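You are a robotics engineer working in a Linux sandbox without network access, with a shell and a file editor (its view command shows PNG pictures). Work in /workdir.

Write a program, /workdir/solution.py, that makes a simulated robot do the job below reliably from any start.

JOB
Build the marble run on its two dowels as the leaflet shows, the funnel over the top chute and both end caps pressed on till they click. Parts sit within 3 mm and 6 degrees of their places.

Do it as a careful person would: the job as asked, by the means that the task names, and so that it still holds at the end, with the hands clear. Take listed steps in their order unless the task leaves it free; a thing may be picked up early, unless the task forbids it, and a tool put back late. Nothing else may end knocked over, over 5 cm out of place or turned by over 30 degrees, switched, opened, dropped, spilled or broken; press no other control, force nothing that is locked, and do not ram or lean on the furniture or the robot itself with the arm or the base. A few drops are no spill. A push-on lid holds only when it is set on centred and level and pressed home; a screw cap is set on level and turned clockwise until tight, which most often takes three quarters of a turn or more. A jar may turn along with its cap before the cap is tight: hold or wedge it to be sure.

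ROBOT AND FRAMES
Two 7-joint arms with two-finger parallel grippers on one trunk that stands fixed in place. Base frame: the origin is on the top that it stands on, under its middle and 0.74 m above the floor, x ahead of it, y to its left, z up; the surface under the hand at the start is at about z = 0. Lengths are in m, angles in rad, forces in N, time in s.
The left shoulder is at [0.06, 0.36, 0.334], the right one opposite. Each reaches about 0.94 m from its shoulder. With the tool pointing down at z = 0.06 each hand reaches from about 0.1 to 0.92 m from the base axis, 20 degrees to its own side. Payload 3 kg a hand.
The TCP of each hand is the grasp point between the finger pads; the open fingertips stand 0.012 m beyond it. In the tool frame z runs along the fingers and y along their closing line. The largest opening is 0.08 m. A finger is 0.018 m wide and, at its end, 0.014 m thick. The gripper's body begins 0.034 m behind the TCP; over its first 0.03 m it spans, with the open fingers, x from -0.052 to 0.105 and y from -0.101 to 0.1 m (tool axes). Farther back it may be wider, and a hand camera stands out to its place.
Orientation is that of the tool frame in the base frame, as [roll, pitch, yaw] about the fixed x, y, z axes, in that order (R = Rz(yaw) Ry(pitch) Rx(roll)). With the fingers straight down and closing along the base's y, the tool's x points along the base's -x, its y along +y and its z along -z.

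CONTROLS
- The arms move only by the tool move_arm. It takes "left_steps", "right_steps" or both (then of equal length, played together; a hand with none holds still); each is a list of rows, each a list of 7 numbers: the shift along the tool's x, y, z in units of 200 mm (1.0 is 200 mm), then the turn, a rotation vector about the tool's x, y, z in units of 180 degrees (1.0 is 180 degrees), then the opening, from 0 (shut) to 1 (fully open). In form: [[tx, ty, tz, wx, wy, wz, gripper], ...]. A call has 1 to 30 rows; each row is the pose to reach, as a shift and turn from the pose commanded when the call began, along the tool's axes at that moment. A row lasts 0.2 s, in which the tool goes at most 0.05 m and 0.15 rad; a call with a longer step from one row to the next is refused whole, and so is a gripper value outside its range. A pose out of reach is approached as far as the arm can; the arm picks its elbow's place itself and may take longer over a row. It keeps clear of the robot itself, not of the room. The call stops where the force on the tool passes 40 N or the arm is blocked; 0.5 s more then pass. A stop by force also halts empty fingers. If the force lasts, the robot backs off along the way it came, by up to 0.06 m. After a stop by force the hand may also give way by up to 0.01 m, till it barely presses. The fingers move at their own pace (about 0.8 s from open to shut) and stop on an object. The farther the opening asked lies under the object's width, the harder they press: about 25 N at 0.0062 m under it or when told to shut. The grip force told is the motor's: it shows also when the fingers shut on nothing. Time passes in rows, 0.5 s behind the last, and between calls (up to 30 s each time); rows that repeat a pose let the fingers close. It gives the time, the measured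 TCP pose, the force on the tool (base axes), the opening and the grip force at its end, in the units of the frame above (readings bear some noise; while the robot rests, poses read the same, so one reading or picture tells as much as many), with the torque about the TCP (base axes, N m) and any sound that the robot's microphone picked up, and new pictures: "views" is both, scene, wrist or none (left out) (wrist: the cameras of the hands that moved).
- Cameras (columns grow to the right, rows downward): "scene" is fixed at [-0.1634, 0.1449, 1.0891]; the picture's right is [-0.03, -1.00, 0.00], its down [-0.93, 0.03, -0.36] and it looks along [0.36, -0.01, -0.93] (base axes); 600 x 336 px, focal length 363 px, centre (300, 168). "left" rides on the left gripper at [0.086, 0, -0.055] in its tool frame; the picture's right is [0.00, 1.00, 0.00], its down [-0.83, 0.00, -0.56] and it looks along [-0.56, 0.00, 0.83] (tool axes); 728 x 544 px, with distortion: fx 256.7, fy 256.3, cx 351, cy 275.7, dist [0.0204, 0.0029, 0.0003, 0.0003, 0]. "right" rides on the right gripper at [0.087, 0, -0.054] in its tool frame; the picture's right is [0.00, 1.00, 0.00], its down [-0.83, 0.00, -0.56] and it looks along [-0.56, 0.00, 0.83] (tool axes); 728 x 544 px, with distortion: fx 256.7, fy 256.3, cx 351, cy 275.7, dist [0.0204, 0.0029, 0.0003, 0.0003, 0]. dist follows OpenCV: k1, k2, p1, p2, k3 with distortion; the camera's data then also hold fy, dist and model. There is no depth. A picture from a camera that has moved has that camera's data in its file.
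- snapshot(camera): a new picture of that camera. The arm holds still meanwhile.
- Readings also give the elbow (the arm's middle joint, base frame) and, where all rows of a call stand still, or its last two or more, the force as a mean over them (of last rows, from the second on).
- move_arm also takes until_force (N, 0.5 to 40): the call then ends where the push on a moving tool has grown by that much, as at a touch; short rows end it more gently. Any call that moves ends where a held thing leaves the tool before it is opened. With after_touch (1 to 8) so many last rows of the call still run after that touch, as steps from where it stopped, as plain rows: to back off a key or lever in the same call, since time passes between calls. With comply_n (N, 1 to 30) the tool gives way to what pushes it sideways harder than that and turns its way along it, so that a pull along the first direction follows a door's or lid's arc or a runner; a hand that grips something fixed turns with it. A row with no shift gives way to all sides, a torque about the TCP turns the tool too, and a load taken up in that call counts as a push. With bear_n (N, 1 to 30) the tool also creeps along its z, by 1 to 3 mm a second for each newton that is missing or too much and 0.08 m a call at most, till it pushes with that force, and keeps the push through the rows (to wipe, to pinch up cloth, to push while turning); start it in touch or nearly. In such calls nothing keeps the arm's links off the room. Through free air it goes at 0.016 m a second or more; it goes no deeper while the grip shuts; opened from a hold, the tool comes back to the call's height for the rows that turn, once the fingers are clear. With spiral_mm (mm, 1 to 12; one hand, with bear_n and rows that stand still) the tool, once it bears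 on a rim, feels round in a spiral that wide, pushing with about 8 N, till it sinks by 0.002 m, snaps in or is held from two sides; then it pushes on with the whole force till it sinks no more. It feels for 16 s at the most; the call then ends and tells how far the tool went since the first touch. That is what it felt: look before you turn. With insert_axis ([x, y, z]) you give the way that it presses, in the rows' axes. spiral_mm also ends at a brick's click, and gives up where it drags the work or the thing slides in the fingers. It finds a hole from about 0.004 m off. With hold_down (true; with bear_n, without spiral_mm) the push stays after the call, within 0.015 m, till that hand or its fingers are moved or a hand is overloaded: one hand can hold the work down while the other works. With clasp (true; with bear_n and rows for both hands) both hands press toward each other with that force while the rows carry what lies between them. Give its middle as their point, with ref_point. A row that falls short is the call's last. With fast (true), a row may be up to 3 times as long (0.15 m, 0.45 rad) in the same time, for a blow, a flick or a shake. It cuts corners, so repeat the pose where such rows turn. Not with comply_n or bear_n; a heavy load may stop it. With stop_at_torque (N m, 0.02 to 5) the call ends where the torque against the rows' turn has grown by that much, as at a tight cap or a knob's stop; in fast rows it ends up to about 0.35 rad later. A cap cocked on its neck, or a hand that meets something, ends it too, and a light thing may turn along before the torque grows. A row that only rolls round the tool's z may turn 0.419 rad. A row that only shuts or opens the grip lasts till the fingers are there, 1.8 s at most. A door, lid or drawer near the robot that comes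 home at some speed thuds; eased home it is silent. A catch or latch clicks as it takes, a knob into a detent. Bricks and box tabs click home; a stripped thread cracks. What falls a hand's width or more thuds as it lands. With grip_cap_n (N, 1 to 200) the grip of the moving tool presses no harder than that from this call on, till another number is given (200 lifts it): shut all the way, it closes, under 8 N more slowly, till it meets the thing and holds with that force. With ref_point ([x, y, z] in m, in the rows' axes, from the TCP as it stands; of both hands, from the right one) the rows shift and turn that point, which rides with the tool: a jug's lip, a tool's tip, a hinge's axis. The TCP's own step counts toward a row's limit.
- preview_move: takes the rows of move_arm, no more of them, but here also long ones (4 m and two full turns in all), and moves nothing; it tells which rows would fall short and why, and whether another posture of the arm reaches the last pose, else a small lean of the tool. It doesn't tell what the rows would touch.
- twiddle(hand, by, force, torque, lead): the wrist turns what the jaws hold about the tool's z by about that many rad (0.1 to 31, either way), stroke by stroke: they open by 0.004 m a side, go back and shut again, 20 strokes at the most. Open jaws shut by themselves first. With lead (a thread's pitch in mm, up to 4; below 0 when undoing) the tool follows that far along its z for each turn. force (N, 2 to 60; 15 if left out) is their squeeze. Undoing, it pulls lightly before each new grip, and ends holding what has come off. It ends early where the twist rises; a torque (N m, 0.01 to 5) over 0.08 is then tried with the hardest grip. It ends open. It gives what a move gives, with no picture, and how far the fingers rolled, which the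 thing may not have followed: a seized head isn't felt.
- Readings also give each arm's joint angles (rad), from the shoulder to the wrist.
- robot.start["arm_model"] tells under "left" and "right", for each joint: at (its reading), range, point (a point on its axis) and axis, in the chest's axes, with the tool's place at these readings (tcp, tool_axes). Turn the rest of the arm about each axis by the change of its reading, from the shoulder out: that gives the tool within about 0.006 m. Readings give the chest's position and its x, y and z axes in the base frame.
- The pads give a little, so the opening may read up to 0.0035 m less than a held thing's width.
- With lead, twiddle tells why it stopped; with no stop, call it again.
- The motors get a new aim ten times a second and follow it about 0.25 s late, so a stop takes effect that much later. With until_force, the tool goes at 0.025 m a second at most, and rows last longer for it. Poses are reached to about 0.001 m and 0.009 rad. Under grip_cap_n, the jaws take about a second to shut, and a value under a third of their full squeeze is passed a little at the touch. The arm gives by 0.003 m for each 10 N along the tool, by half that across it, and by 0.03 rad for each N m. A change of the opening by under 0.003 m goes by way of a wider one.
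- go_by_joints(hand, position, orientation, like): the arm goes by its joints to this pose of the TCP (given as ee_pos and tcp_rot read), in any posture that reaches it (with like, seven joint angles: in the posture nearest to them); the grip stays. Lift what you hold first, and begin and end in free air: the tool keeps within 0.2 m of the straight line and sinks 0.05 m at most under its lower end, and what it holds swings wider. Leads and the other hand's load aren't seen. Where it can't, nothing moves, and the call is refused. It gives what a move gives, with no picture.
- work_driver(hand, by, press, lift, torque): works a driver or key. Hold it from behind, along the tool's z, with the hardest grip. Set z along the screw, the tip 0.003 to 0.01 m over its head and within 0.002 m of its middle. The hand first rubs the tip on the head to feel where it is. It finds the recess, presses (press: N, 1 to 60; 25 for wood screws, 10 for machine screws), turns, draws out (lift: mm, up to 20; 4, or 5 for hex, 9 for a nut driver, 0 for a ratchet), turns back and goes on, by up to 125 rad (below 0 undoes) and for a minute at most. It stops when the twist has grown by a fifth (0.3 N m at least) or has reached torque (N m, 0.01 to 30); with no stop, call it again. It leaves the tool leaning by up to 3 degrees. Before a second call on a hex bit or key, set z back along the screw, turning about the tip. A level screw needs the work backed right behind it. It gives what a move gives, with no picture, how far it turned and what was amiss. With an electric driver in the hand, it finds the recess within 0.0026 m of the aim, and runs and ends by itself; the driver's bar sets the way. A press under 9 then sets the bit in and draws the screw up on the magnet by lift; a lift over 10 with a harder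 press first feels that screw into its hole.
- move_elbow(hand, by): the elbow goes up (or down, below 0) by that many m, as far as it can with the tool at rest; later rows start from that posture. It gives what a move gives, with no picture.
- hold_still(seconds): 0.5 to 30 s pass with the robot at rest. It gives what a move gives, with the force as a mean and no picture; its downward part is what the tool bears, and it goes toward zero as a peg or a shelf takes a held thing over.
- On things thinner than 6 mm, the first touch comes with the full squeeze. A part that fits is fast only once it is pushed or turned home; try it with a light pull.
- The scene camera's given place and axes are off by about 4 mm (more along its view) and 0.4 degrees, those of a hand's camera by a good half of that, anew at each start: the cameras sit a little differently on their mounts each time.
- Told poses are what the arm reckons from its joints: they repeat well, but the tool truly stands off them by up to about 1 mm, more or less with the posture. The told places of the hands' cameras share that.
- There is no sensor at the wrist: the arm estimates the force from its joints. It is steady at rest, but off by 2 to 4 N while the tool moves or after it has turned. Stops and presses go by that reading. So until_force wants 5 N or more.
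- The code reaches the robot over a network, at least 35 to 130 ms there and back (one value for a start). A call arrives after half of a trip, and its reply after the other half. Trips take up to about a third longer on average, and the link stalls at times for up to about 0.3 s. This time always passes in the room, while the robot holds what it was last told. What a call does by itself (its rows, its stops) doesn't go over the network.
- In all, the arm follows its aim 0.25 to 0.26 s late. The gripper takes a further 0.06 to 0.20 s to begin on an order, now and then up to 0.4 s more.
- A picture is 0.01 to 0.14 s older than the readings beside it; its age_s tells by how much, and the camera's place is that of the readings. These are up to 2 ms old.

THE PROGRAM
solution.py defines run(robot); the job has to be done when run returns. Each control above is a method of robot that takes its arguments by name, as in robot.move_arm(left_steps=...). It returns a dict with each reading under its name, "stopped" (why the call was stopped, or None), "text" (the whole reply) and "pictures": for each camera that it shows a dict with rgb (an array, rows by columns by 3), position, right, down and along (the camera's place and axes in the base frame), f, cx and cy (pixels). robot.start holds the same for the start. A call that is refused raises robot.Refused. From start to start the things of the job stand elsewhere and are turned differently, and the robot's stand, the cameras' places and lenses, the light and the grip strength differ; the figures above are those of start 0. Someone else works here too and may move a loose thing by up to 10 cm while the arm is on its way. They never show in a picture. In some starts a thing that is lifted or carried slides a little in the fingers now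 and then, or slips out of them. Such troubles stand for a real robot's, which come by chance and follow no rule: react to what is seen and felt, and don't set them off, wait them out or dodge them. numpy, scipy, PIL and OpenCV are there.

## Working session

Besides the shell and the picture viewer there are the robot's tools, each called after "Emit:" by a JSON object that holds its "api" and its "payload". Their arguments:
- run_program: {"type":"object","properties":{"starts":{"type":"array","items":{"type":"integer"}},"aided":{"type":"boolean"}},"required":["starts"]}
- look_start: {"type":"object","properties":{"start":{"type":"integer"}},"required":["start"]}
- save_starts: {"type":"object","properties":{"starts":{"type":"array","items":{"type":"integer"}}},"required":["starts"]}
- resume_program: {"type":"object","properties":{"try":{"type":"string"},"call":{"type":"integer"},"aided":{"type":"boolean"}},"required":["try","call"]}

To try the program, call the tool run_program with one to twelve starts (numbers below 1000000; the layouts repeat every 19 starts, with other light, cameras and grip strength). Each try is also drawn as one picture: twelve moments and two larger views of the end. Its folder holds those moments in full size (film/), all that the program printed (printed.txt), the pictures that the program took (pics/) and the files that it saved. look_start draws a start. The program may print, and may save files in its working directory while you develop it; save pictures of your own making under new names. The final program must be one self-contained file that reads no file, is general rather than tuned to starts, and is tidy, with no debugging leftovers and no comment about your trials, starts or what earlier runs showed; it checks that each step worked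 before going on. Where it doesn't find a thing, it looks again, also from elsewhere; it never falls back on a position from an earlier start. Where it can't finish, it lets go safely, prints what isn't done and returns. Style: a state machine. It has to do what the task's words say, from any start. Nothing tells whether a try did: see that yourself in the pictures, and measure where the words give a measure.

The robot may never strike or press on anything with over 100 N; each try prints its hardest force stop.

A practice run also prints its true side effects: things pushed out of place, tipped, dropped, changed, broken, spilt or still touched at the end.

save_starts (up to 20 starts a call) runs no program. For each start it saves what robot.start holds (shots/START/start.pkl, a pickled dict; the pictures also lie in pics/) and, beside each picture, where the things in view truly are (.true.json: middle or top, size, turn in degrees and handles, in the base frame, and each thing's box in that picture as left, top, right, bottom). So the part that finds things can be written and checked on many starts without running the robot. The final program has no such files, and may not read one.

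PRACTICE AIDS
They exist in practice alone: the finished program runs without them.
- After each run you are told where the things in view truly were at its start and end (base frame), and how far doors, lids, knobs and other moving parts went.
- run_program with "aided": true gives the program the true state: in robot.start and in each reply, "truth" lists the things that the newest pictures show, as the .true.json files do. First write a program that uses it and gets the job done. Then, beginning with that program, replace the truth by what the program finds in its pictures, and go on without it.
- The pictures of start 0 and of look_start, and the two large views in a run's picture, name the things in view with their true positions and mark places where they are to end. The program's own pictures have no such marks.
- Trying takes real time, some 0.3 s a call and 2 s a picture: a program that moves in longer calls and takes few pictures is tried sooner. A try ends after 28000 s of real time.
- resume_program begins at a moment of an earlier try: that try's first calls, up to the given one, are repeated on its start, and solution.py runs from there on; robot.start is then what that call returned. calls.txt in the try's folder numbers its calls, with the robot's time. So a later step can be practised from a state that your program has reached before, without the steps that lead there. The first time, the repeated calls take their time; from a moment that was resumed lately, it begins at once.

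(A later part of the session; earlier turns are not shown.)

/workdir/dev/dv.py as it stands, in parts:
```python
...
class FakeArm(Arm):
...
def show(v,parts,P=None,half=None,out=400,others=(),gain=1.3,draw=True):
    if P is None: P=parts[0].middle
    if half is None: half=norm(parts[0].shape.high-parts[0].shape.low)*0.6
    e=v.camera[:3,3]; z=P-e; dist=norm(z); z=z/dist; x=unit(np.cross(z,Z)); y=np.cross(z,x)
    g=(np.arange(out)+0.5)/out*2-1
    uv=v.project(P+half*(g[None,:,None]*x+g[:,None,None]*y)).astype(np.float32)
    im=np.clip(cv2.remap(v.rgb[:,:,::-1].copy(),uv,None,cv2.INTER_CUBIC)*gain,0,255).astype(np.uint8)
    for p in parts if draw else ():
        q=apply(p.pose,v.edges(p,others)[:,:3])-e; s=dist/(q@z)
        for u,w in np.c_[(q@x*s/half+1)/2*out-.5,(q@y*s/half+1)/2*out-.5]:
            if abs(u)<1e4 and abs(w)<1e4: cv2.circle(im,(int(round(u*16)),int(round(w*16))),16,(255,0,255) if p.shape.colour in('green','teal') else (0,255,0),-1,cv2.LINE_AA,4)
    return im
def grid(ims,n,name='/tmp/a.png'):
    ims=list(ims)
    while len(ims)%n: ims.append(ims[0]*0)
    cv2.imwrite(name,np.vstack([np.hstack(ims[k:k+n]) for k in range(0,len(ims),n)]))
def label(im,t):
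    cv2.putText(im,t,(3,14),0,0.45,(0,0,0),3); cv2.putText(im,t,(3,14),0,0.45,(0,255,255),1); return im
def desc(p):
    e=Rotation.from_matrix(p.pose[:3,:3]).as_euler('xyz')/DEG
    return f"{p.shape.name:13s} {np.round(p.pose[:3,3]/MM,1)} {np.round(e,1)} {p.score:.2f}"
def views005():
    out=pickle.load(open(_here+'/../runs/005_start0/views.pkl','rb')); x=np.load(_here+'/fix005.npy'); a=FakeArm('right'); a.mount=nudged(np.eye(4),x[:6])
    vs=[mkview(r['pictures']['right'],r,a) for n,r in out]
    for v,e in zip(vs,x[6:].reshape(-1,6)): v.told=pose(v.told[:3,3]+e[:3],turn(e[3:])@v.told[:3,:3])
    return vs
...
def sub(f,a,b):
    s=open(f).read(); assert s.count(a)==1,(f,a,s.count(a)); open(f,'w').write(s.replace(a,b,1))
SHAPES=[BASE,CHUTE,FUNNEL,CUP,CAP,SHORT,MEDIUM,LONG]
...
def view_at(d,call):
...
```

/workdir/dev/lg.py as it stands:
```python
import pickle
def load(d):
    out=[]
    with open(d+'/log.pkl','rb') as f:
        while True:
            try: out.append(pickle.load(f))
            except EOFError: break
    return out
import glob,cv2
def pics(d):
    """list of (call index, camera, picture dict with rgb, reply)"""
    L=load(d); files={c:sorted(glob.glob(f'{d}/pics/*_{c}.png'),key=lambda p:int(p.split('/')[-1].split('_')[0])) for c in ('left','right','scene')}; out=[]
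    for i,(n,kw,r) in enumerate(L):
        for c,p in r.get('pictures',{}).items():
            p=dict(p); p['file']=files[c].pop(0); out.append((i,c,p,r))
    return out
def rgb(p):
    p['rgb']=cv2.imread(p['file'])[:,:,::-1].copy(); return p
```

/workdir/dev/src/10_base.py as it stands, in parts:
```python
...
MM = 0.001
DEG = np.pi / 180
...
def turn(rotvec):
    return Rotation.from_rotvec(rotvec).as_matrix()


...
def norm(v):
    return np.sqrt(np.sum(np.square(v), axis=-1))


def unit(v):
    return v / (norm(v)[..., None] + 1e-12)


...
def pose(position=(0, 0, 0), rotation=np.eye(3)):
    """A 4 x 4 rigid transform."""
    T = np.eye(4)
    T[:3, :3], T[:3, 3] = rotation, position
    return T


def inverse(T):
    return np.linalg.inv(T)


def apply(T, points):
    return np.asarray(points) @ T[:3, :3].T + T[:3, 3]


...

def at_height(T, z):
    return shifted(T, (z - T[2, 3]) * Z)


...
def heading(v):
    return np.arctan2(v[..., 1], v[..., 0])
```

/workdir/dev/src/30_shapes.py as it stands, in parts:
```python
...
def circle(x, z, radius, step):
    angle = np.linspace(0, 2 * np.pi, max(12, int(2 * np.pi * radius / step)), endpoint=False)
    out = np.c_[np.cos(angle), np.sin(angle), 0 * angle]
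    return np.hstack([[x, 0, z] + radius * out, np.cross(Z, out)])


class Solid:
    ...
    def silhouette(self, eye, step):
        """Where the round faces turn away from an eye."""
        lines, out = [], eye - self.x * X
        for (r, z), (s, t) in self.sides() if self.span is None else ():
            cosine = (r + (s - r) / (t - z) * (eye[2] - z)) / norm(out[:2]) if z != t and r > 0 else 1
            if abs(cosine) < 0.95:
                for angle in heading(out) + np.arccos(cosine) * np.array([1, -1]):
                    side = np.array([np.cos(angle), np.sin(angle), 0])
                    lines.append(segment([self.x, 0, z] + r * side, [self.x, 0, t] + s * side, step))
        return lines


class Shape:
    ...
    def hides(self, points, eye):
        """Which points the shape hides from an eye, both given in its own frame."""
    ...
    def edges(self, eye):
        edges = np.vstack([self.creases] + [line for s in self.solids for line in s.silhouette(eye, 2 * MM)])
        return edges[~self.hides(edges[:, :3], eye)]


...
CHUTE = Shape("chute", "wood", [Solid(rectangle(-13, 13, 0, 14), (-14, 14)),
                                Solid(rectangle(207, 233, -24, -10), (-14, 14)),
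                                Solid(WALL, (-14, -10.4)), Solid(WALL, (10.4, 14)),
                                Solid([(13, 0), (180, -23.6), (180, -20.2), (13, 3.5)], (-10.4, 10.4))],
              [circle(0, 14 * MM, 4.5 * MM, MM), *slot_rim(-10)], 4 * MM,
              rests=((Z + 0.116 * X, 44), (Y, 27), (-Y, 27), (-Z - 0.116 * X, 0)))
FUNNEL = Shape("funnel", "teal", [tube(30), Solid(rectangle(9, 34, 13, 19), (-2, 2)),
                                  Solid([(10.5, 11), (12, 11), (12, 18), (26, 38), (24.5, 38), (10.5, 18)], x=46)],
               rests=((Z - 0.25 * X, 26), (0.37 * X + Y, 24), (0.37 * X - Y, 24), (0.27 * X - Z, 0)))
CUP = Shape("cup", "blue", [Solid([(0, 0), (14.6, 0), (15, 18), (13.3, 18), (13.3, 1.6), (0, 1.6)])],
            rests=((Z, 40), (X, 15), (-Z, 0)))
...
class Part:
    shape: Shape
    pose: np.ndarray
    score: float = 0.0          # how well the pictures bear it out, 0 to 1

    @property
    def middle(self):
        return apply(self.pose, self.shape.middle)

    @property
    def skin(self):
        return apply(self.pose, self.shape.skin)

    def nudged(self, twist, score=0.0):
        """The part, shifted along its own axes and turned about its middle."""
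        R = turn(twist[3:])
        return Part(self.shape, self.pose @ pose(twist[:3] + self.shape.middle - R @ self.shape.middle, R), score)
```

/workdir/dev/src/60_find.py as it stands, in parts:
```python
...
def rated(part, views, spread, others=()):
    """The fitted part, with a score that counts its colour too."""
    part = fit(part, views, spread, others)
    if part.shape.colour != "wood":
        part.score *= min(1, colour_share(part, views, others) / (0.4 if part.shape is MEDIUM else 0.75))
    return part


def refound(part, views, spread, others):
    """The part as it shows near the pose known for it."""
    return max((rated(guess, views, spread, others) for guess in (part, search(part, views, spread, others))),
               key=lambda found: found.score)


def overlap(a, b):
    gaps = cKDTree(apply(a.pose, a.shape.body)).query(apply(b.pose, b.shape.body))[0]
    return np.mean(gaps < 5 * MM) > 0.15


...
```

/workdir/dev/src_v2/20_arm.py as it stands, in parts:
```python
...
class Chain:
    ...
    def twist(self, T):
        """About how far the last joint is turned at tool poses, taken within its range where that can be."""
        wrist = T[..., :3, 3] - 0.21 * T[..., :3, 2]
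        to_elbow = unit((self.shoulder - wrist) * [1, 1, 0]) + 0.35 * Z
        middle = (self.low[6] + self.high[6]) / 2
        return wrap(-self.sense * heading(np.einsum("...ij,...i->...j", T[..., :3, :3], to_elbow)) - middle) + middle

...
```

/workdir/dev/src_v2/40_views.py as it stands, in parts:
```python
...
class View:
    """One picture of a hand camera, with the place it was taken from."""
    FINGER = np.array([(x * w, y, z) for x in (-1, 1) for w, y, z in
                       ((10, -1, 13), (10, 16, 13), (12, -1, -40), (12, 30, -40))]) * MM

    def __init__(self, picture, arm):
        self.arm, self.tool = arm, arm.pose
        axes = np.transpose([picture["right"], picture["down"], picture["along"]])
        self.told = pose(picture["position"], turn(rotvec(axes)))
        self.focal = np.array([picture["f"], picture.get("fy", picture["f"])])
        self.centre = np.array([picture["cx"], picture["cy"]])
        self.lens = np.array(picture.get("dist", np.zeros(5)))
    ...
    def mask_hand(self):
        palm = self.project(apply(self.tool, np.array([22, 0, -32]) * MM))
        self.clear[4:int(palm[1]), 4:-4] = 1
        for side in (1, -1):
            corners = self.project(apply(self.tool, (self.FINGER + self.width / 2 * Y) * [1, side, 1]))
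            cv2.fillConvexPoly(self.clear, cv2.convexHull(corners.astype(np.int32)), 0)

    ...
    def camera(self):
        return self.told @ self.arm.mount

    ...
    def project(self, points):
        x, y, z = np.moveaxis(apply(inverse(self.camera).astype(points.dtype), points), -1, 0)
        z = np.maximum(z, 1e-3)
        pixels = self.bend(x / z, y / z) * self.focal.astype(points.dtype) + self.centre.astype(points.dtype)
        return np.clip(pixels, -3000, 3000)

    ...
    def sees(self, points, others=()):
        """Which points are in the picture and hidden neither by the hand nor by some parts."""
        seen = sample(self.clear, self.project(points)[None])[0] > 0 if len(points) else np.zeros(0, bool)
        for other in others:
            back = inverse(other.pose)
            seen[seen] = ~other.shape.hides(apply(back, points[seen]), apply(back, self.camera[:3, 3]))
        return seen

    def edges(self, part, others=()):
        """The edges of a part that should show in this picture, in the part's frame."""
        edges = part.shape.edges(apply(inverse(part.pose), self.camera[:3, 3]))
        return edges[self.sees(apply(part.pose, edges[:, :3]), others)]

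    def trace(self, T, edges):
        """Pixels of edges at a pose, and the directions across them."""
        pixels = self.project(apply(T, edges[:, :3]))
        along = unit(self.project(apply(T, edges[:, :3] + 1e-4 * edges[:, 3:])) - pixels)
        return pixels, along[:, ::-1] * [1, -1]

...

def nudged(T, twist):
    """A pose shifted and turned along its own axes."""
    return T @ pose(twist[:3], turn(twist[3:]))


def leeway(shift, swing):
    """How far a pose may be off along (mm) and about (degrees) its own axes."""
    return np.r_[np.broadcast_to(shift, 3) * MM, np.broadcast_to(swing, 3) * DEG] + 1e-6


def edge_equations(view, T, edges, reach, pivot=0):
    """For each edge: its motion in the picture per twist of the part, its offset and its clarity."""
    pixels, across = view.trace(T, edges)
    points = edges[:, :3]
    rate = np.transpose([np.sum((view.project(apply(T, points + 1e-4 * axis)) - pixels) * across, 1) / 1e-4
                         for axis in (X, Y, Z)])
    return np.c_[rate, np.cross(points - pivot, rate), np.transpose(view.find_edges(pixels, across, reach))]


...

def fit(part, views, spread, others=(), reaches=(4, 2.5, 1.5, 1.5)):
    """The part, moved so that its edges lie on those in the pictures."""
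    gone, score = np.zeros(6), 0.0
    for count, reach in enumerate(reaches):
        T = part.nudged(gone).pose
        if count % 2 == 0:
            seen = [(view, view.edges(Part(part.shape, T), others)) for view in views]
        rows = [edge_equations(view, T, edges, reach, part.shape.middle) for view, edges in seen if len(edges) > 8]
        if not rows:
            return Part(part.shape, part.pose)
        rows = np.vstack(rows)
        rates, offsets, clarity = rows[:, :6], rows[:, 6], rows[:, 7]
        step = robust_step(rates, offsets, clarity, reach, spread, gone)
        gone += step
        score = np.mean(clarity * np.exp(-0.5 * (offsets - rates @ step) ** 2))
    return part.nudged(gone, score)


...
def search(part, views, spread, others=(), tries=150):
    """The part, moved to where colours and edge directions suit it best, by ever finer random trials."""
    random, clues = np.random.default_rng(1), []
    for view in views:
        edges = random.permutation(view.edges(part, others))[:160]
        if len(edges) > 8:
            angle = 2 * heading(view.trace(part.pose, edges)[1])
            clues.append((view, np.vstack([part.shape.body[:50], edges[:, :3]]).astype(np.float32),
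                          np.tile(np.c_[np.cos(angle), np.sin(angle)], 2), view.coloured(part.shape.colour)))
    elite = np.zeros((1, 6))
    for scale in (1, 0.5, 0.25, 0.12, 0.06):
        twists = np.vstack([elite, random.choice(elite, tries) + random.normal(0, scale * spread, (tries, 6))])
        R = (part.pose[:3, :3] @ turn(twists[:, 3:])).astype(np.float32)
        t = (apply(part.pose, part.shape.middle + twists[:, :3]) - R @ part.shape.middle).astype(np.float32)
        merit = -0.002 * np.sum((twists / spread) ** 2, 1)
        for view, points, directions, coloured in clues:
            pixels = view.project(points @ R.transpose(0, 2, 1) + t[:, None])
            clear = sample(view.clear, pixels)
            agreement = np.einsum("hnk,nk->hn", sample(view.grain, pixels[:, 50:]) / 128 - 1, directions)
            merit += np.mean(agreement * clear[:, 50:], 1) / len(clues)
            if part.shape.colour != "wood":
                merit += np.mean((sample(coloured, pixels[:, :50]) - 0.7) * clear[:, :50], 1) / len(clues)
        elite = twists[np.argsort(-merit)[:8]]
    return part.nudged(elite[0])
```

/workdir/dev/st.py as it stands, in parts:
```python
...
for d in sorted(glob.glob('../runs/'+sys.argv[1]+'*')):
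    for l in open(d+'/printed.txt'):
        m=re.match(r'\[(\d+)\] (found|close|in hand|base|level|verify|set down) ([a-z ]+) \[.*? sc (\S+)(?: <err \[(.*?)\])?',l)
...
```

```bash
cd /workdir/dev; python - <<'E'
from dv import *
sub('src/30_shapes.py','''    score: float = 0.0          # how well the pictures bear it out, 0 to 1
''','''    score: float = 0.0          # how well the pictures bear it out, 0 to 1
    hinge: np.ndarray = None    # the frame, within its own, in which it is nudged

    def __post_init__(self):
        self.hinge = pose(self.shape.middle) if self.hinge is None else self.hinge
''')
sub('src/30_shapes.py','''        """The part, shifted along its own axes and turned about its middle."""
        R = turn(twist[3:])
        return Part(self.shape, self.pose @ pose(twist[:3] + self.shape.middle - R @ self.shape.middle, R), score)
''','''        return Part(self.shape, nudged(self.pose @ self.hinge, twist) @ inverse(self.hinge), score, self.hinge)
''')
sub('src/40_views.py','''def nudged(T, twist):
    """A pose shifted and turned along its own axes."""
    return T @ pose(twist[:3], turn(twist[3:]))


''','')
sub('src/10_base.py','''def at_height(''','''def nudged(T, twist):
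    """A pose shifted and turned along its own axes."""
    return T @ pose(twist[:3], turn(twist[3:]))


def at_height(''')
sub('src/40_views.py','''    def edges(self, part, others=()):
        """The edges of a part that should show in this picture, in the part's frame."""
        edges = part.shape.edges(apply(inverse(part.pose), self.camera[:3, 3]))
        return edges[self.sees(apply(part.pose, edges[:, :3]), others)]
''','''    def edges(self, part, others, frame):
        """The edges of a part that should show in this picture, in some frame."""
        edges, T = part.shape.edges(apply(inverse(part.pose), self.camera[:3, 3])), inverse(frame) @ part.pose
        edges = edges[self.sees(apply(part.pose, edges[:, :3]), [other for other in others if other is not part])]
        return np.hstack([apply(T, edges[:, :3]), edges[:, 3:] @ T[:3, :3].T])
''')
sub('src/40_views.py','def edge_equations(view, T, edges, reach, pivot=0):','def edge_equations(view, T, edges, reach):')
sub('src/40_views.py','np.cross(points - pivot, rate)','np.cross(points, rate)')
sub('src/40_views.py','''def fit(part, views, spread, others=(), reaches=(4, 2.5, 1.5, 1.5)):
    """The part, moved so that its edges lie on those in the pictures."""
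    gone, score = np.zeros(6), 0.0
    for count, reach in enumerate(reaches):
        T = part.nudged(gone).pose
        if count % 2 == 0:
            seen = [(view, view.edges(Part(part.shape, T), others)) for view in views]
        rows = [edge_equations(view, T, edges, reach, part.shape.middle) for view, edges in seen if len(edges) > 8]
''','''def fit(part, views, spread, others=(), riders=(), reaches=(4, 2.5, 1.5, 1.5)):
    """The part, moved so that its edges, and those of the parts that ride on it, lie on edges in the pictures."""
    gone, score = np.zeros(6), 0.0
    riding = [(view, view.edges(rider, [part, *riders, *others], part.pose @ part.hinge))
              for view in views for rider in riders]
    for count, reach in enumerate(reaches):
        T = nudged(part.pose @ part.hinge, gone)
        if count % 2 == 0:
            seen = [(view, view.edges(part.nudged(gone), [*riders, *others], T)) for view in views]
        rows = [edge_equations(view, T, edges, reach) for view, edges in seen + riding if len(edges) > 8]
''')
sub('src/40_views.py','''    random, clues = np.random.default_rng(1), []
    for view in views:
        edges = random.permutation(view.edges(part, others))[:160]
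        if len(edges) > 8:
            angle = 2 * heading(view.trace(part.pose, edges)[1])
            clues.append((view, np.vstack([part.shape.body[:50], edges[:, :3]]).astype(np.float32),
''','''    random, clues = np.random.default_rng(1), []
    frame, body = part.pose @ part.hinge, apply(inverse(part.hinge), part.shape.body[:50])
    for view in views:
        edges = random.permutation(view.edges(part, others, frame))[:160]
        if len(edges) > 8:
            angle = 2 * heading(view.trace(frame, edges)[1])
            clues.append((view, np.vstack([body, edges[:, :3]]).astype(np.float32),
''')
sub('src/40_views.py','''        R = (part.pose[:3, :3] @ turn(twists[:, 3:])).astype(np.float32)
        t = (apply(part.pose, part.shape.middle + twists[:, :3]) - R @ part.shape.middle).astype(np.float32)
''','''        R, t = np.float32(frame[:3, :3] @ turn(twists[:, 3:])), np.float32(apply(frame, twists[:, :3]))
''')
s=open('dv.py').read().replace("apply(p.pose,v.edges(p,others)[:,:3])","v.edges(p,others,np.eye(4))[:,:3]"); open('dv.py','w').write(s)
E
cat > mk_inhand.py <<'E'
# collect first in-hand views of each carry
from dv import *
import re,sys
out=[]
for d in sorted(glob.glob('../runs/'+sys.argv[1]+'*')):
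    L=open(d+'/printed.txt').read().split('\n'); rec={}
    for l,nx in zip(L,L[1:]):
        m=re.match(r'\[(\d+)\] in hand ([a-z ]+) \[(.*?)\] \[(.*?)\] sc (\S+)',l)
        if m and ('] base' in nx or 'Trouble' in nx):
            s=[x for x in SHAPES if x.name==m[2]][0]; R=Rotation.from_euler('xyz',np.array(m[4].split(),float)*DEG).as_matrix()
            rec[int(m[1])]=(SHAPES.index(s),pose(np.array(m[3].split(),float)*MM-R@s.middle,R))
    for v in view_at(os.path.basename(d),list(rec)):
        i,T=rec[v.call]; t=[p for p in v.truth if p.shape is SHAPES[i]]; t=min(t,key=lambda p:norm(p.middle-v.tool[:3,3])).middle if t else None
        out.append((os.path.basename(d),v.call,i,T,t,{k:x for k,x in v.__dict__.items() if k not in('arm','truth')},v.arm.mount))
pickle.dump(out,open('cache/inhand'+sys.argv[1]+'.pkl','wb')); print(len(out))
E
python mk_inhand.py 017
cat >> dv.py <<'E'
def inhand_set(run):
    for d,call,i,T,t,vd,mount in pickle.load(open(f'{_here}/cache/inhand{run}.pkl','rb')):
        v=View.__new__(View); v.__dict__.update(vd); v.arm=FakeArm('left'); v.arm.mount=mount; v.name=f'{d[9:]}:{call}'; v.clear[:]=0; v.mask_hand()
        yield v,Part(SHAPES[i],T),t
E
cat > x.py <<'E'
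from dv import *
ims=[];seen=Counter()
for v,p,t in inhand_set('017'):
    seen[p.shape]+=1
    if (p.shape,seen[p.shape]) in ((CHUTE,1),(CHUTE,3),(FUNNEL,1),(CUP,2)):
        im=v.rgb[:,:,::-1].copy(); cv2.drawContours(im,cv2.findContours(v.clear,cv2.RETR_LIST,cv2.CHAIN_APPROX_NONE)[0],-1,(0,255,255),1)
        for u in v.project(v.edges(p,(),np.eye(4))[:,:3]): cv2.circle(im,tuple(np.round(u).astype(int)),1,(0,255,0),-1)
        ims.append(label(im,v.name))
grid(ims,2)
E
python x.py
```

```text
101
```

View /tmp/a.png

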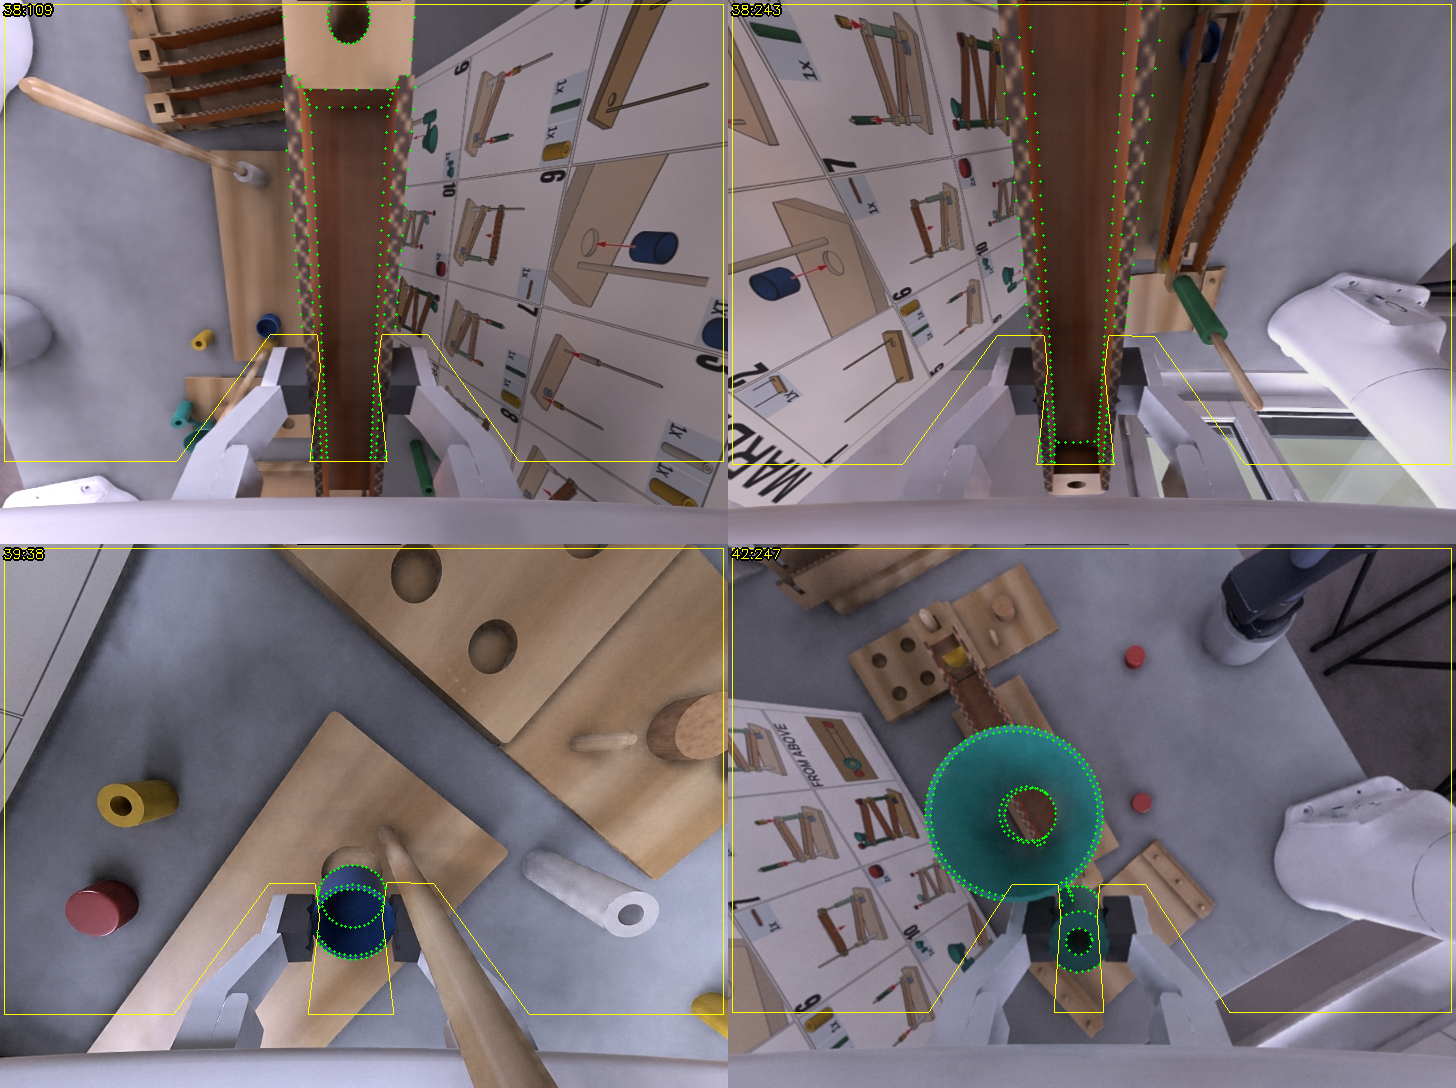

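```bash
cd /workdir/dev; python - <<'E'
from dv import *
sub('src/40_views.py','np.array([22, 0, -32])','np.array([13, 0, -33])')
s=open('src/60_find.py').read()
s=s.replace('''def overlap(a, b):''','''def in_fingers(shape, held, view):
    """A held part as a picture shows it: where it was in the fingers, unless it has clearly slid."""
    tool = inverse(held)
    part = Part(shape, view.tool @ held, hinge=pose(tool[:3, 3], turn((heading(tool[:3, 1]) - 90 * DEG) * Z)))
    spin = 0 if shape.round else 0.7 if shape is CHUTE else 5
    firm = fit(part, [view], leeway((1.2 if shape is CHUTE else 4, 0.7, 4), (0.3, 0.15 if shape.round else 1, spin)))
    slide = leeway((4, 0.5, 4), (0.7, 6, spin))
    starts = [search(part, [view], slide * [scale, 1, scale, 1, scale, 1], tries=300) for scale in (0.7, 1.5, 3)]
    spread = slide * [1, 1, 1, 1, 0.5, 1]
    slid = best_of(fit(start, [view], spread) for start in [part, *starts])
    for twist in np.random.default_rng(2).normal(0, 0.6 * slide, (10, 6)):
        slid = best_of([slid, fit(slid.nudged(twist * [1, 0, 1, 0, 1, shape is FUNNEL]), [view], spread, reaches=(7, 4, 2.5, 1.5))])
    return slid if slid.score > firm.score + 0.04 else firm


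def best_of(parts):
    return max(parts, key=lambda part: part.score)


def overlap(a, b):''').replace('''    return max((rated(guess, views, spread, others) for guess in (part, search(part, views, spread, others))),
               key=lambda found: found.score)''','''    return best_of(rated(guess, views, spread, others) for guess in (part, search(part, views, spread, others)))''')
open('src/60_find.py','w').write(s)
E
cat > t22.py <<'E'
from dv import *
import sys
rng=np.random.default_rng(0); R={}; t0=time.time(); n=0
for i,(v,p,t) in enumerate(inhand_set(os.environ.get('RUN','017'))):
    if i%2!=int(sys.argv[1]): continue
    if i<2: print('palm row',v.clear.any(1).nonzero()[0].max())
    held=inverse(v.tool)@p.pose; q=in_fingers(p.shape,held,v); held=inverse(v.tool)@q.pose
    def err(a,b):
        pts=np.array([[0,0,0],[.22,0,-.024]]) if a.shape is CHUTE else np.zeros((1,3))
        return norm((apply(a.pose,pts)-apply(b.pose,pts))[:,:2]).max()/MM
    e=err(p,q)
    if e>.8 or t is not None and norm((q.middle-t)[:2])>.0018: print(v.name,desc(p),'->',desc(q)[13:],'vs truth',t is not None and ((p.middle-t)/MM,(q.middle-t)/MM))
    for sc in (0.25,1):
        tw=rng.uniform(-1,1,6)*leeway((8,0,8),(0,12,0))*sc
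        h=nudged(np.eye(4),tw)@held@pose(rotation=turn(rng.uniform(-10,10)*DEG*Z*(p.shape is FUNNEL)))
        r=in_fingers(p.shape,h,v); R.setdefault((p.shape.name,sc),[]).append(err(r,q)); n+=1
for k in sorted(R): print(k,len(R[k]),np.sort(R[k])[::-1][:5].round(1))
print((time.time()-t0)/n/1.5)
E
./two.sh t22.py 0 1 | cut -c1-230
```

```text
palm row 487
38:249 chute         [364.2 205.2 246.2] [  0.    0.5 -89.5] 0.00 ->  [364.2 208.3 246.8] [  0.    0.6 -89.5] 0.70 vs truth (array([-0.8, -2.8,  0.2]), array([-0.8 ,  0.35,  0.66]))
42:329 end cap       [366.9 -66.4 215.2] [  0.   -0.2 164.7] 0.00 ->  [366.9 -66.5 215.2] [ -0.   -0.2 164.7] 0.70 vs truth (array([ 1.9, -0.4, -1.3]), array([ 1.95, -0.49, -1.3 ]))
43:277 end cap       [365.9 105.3 268.6] [   0.1   -0.1 -164.7] 0.00 ->  [365.9 105.3 268.6] [   0.1   -0.1 -164.7] 0.74 vs truth (array([ 1.9,  0.3, -0.9]), array([ 1.88,  0.29, -0.85]))
44:267 funnel        [363.6 151.6 270.6] [  1.4  -7.5 -87.6] 0.00 ->  [364.9 156.6 268.8] [  3.3  -1.3 -79.4] 0.68 vs truth (array([-4.7, -2.7,  5.5]), array([0.42, 0.35, 0.46]))
44:285 funnel        [366.6 157.1 267.1] [  0.7   3.2 -85.8] 0.00 ->  [367.5 158.2 266.7] [  2.5   4.8 -84.1] 0.66 vs truth (array([-1.3, -0.9,  1.3]), array([ 0.02, -0.18,  0.04]))
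44:331 end cap       [365.  -62.1 214.4] [   0.1    0.  -135. ] 0.00 ->  [365.  -62.  214.4] [   0.1   -0.  -135. ] 0.67 vs truth (array([ 1. ,  1.9, -1.1]), array([ 1.02,  1.97, -1.14]))
46:56 cup           [364.5 -30.4  29.5] [  1.2  16.6 -52.1] 0.00 ->  [364.4 -30.4  29.4] [  1.2  16.6 -52.1] 0.47 vs truth (array([-3.1,  7.4, -8.9]), array([-3.12,  7.49, -9.02]))
('chute', 0.25) 15 [0.6 0.5 0.3 0.3 0.2]
('chute', 1) 15 [8.3 0.5 0.4 0.3 0.3]
('cup', 0.25) 8 [1.6 0.4 0.3 0.2 0.2]
('cup', 1) 8 [16.4 16.3  1.9  0.3  0.2]
('end cap', 0.25) 3 [3.  0.8 0.2]
('end cap', 1) 3 [2.9 0.6 0.1]
('funnel', 0.25) 4 [0.2 0.1 0.  0. ]
('funnel', 1) 4 [0.1 0.1 0.  0. ]
('long spacer', 0.25) 5 [0.1 0.1 0.  0.  0. ]
('long spacer', 1) 5 [0.1 0.1 0.1 0.  0. ]
('medium spacer', 0.25) 4 [0.1 0.  0.  0. ]
('medium spacer', 1) 4 [0.1 0.  0.  0. ]
('short spacer', 0.25) 12 [0.2 0.2 0.2 0.1 0.1]
('short spacer', 1) 12 [0.4 0.2 0.2 0.2 0.2]
0.18288298525841407
palm row 481
38:198 long spacer   [364.7 204.4 269. ] [-0.   0.1 90.1] 0.00 ->  [364.1 217.9 270.3] [  0.4 -10.9  90.1] 0.75 vs truth (array([ 0.7, -0.5,  1. ]), array([0.35, 6.17, 1.69]))
38:243 chute         [473.8 202.9 267.1] [  0.3  -0.8 -89.5] 0.00 ->  [473.9 207.2 267.8] [  0.4  -0.7 -89.6] 0.66 vs truth (array([-0.2, -3.1, -0.4]), array([-0.24,  1.15,  0.12]))
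38:253 chute         [474.  204.2 268.6] [  0.    0.  -89.4] 0.00 ->  [474.  208.3 269.3] [  0.    0.1 -89.4] 0.68 vs truth (array([ 0.2, -3.8, -0.4]), array([0.14, 0.29, 0.12]))
44:276 funnel        [365.1 156.7 268.3] [  0.1   1.6 -87.4] 0.00 ->  [366.3 160.3 267.5] [  2.8   6.3 -81.6] 0.67 vs truth (array([-3.5, -1.8,  3.4]), array([ 0.23,  0.61, -0.07]))
45:166 chute         [475.2 -66.2 293.9] [ 0.2  0.1 90.1] 0.00 ->  [475.3 -66.2 294.5] [ 0.4  0.2 90.1] 0.55 vs truth (array([ 0. , -2.2, -0.3]), array([ 0.07, -2.24,  0.05]))
46:300 funnel        [362.8 154.7 269.1] [  0.6  -0.7 -89.9] 0.00 ->  [363.6 155.5 268.6] [  2.4  -0.2 -91.1] 0.69 vs truth (array([ 0.7, -0.1,  1.5]), array([0.21, 0.59, 0.76]))
('chute', 0.25) 17 [1.1 0.7 0.6 0.2 0.2]
('chute', 1) 17 [0.9 0.7 0.7 0.2 0.1]
('cup', 0.25) 5 [0.5 0.3 0.2 0.2 0.1]
('cup', 1) 5 [0.4 0.3 0.2 0.2 0.1]
('end cap', 0.25) 4 [0.6 0.3 0.2 0. ]
('end cap', 1) 4 [3.3 2.4 0.6 0.1]
('funnel', 0.25) 3 [0.1 0.  0. ]
('funnel', 1) 3 [0.5 0.1 0. ]
('long spacer', 0.25) 6 [4.4 0.5 0.1 0.  0. ]
('long spacer', 1) 6 [7.5 4.3 0.3 0.1 0. ]
('medium spacer', 0.25) 6 [0.1 0.1 0.  0.  0. ]
('medium spacer', 1) 6 [0.1 0.1 0.  0.  0. ]
('short spacer', 0.25) 9 [0.2 0.1 0.1 0.1 0.1]
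('short spacer', 1) 9 [0.3 0.2 0.1 0.1 0.1]
0.1833317073186239
```

```bash
cd /workdir/dev; cat > x.py <<'E'
from dv import *
ims=[]
for v,p,t in inhand_set('017'):
    if v.name in ('38:198','46:56','42:329','43:277'):
        q=in_fingers(p.shape,inverse(v.tool)@p.pose,v); f=fit(p,[v],leeway(.3,.1))
        for x in (f,q):
            c=v.project(v.tool[:3,3]).astype(int); s=2.4; im=cv2.resize(v.rgb[c[1]-100:c[1]+60,c[0]-80:c[0]+80,::-1],None,fx=s,fy=s,interpolation=cv2.INTER_CUBIC); im=np.clip(im*1.4,0,255).astype(np.uint8)
            E=v.edges(x,(),np.eye(4))
            for u in (v.project(E[:,:3])-c+[80.5,100.5])*s: cv2.circle(im,tuple(np.round(u).astype(int)),1,(255,0,255),-1)
            ims.append(label(im,f'{v.name} {x.score:.2f} n{len(E)}'))
grid(ims,4)
E
python x.py
```

```text
(no output)
```

View /tmp/a.png

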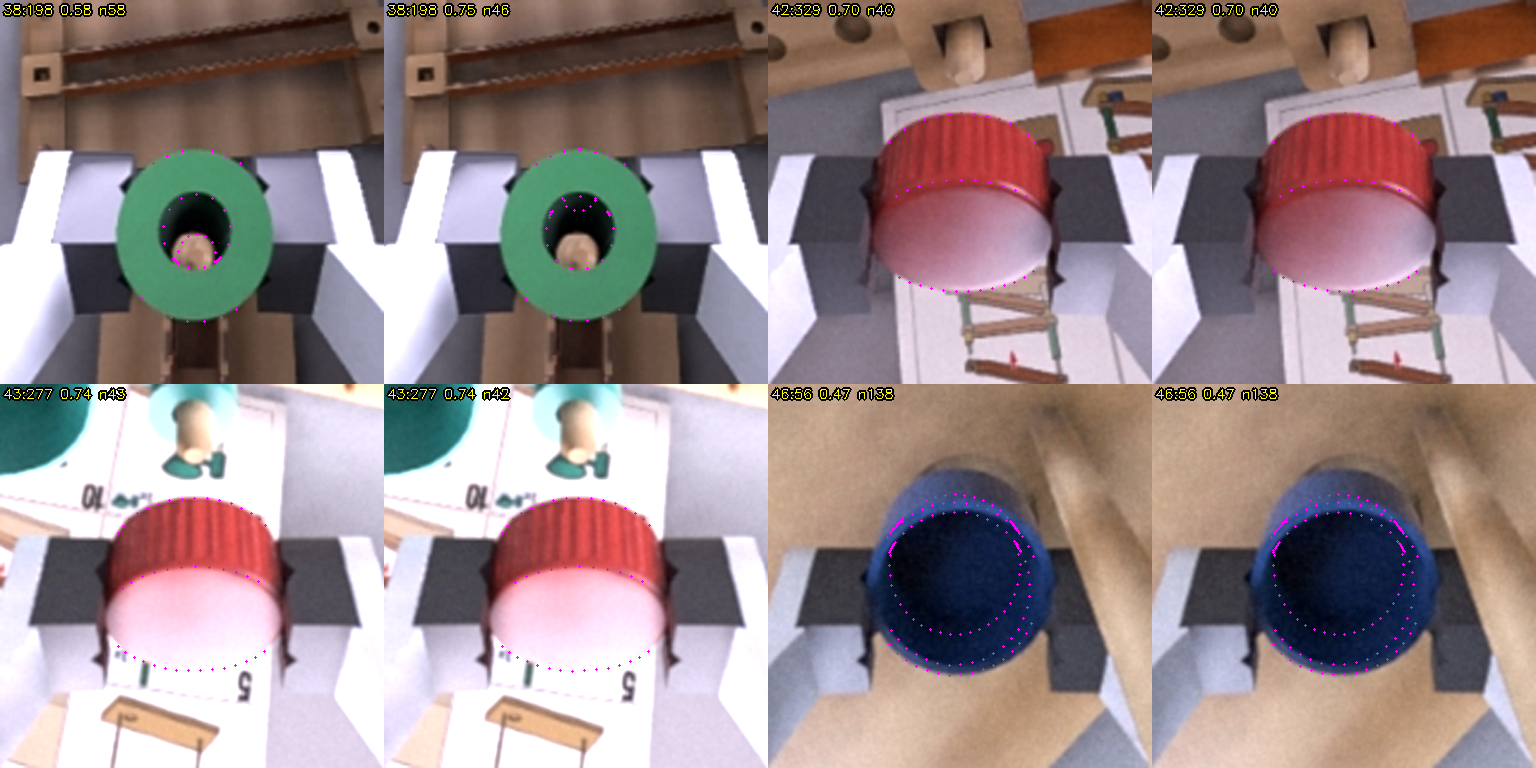

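```bash
cd /workdir/dev; python - <<'E'
from dv import *
sub('src/30_shapes.py','if z != t and r > 0 else 1','if t > z else 1')
sub('src/30_shapes.py','''        return edges[~self.hides(edges[:, :3], eye)]
''','''        broadside = norm(np.cross(edges[:, 3:], unit(eye - edges[:, :3])))
        edges = edges[1.4 * broadside > np.arange(len(edges)) * 0.618 % 1]      # fewer where they are foreshortened
        return edges[~self.hides(edges[:, :3], eye)]
''')
sub('src/40_views.py','((10, -1, 13), (10, 16, 13), (12, -1, -40), (12, 30, -40))','((10, 1.5, 13), (10, 16, 13), (12, 1.5, -40), (12, 30, -40))')
E
./two.sh t22.py 0 1 | cut -c1-230 | sed 's/ \[.*->//; s/array//g'
```

```text
palm row 487
38:249 chute          [364.2 208.2 246.8] [  0.    0.6 -89.5] 0.70 vs truth (([-0.8, -2.8,  0.2]), ([-0.79,  0.24,  0.7 ]))
42:329 end cap        [366.9 -66.5 215.2] [ -0.   -0.2 164.7] 0.61 vs truth (([ 1.9, -0.4, -1.3]), ([ 1.95, -0.54, -1.3 ]))
43:277 end cap        [365.9 105.4 268.6] [   0.1   -0.1 -164.7] 0.67 vs truth (([ 1.9,  0.3, -0.9]), ([ 1.89,  0.38, -0.9 ]))
44:267 funnel         [364.7 156.6 268.8] [  3.3  -1.3 -79.3] 0.68 vs truth (([-4.7, -2.7,  5.5]), ([0.39, 0.34, 0.47]))
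44:285 funnel         [367.5 158.2 266.7] [  2.5   4.8 -84.1] 0.66 vs truth (([-1.3, -0.9,  1.3]), ([ 0.01, -0.19,  0.05]))
44:331 end cap        [365.  -62.1 214.4] [   0.1   -0.  -135. ] 0.62 vs truth (([ 1. ,  1.9, -1.1]), ([ 0.94,  1.88, -1.07]))
46:56 cup            [369.4 -38.5  38.2] [  1.9   3.2 -52.4] 0.62 vs truth (([-3.1,  7.4, -8.9]), ([0.48, 0.92, 0.15]))
('chute', 0.25) 15 [1.5 0.7 0.4 0.3 0.2]
('chute', 1) 15 [0.9 0.5 0.5 0.4 0.3]
('cup', 0.25) 8 [2.7 0.3 0.3 0.3 0.2]
('cup', 1) 8 [16.5  0.7  0.3  0.2  0.1]
('end cap', 0.25) 3 [2.9 0.5 0.3]
('end cap', 1) 3 [0.5 0.3 0.1]
('funnel', 0.25) 4 [0.1 0.  0.  0. ]
('funnel', 1) 4 [0.1 0.  0.  0. ]
('long spacer', 0.25) 5 [1.  0.1 0.  0.  0. ]
('long spacer', 1) 5 [2.3 0.1 0.  0.  0. ]
('medium spacer', 0.25) 4 [0.1 0.1 0.  0. ]
('medium spacer', 1) 4 [0.1 0.  0.  0. ]
('short spacer', 0.25) 12 [0.3 0.2 0.2 0.1 0.1]
('short spacer', 1) 12 [0.2 0.1 0.1 0.1 0.1]
0.18762461656059315
palm row 481
38:243 chute          [473.9 207.  267.8] [  0.4  -0.7 -89.6] 0.66 vs truth (([-0.2, -3.1, -0.4]), ([-0.23,  0.95,  0.12]))
38:253 chute          [474.  208.4 269.2] [  0.   -0.  -89.4] 0.67 vs truth (([ 0.2, -3.8, -0.4]), ([0.14, 0.39, 0.23]))
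44:276 funnel         [366.3 160.3 267.5] [  2.7   6.3 -81.6] 0.68 vs truth (([-3.5, -1.8,  3.4]), ([ 0.22,  0.6 , -0.06]))
45:166 chute          [475.3 -66.4 293.9] [ 0.2  0.1 90.1] 0.54 vs truth (([ 0. , -2.2, -0.3]), ([ 0.02, -2.4 , -0.19]))
46:300 funnel         [363.6 155.5 268.6] [  2.4  -0.2 -91.1] 0.70 vs truth (([ 0.7, -0.1,  1.5]), ([0.21, 0.59, 0.75]))
('chute', 0.25) 17 [1.  0.7 0.4 0.2 0.2]
('chute', 1) 17 [1.4 1.  0.7 0.3 0.2]
('cup', 0.25) 5 [0.3 0.3 0.3 0.1 0.1]
('cup', 1) 5 [17.1  0.3  0.2  0.1  0.1]
('end cap', 0.25) 4 [1.4 0.4 0.2 0.1]
('end cap', 1) 4 [2.  0.5 0.1 0.1]
('funnel', 0.25) 3 [0.1 0.  0. ]
('funnel', 1) 3 [18.4  0.   0. ]
('long spacer', 0.25) 6 [4.6 0.2 0.1 0.1 0. ]
('long spacer', 1) 6 [0.4 0.2 0.1 0.1 0. ]
('medium spacer', 0.25) 6 [0.2 0.1 0.  0.  0. ]
('medium spacer', 1) 6 [8.5 0.1 0.1 0.  0. ]
('short spacer', 0.25) 9 [0.2 0.1 0.1 0.1 0.1]
('short spacer', 1) 9 [0.2 0.1 0.1 0.1 0.1]
0.18737234274546308
```

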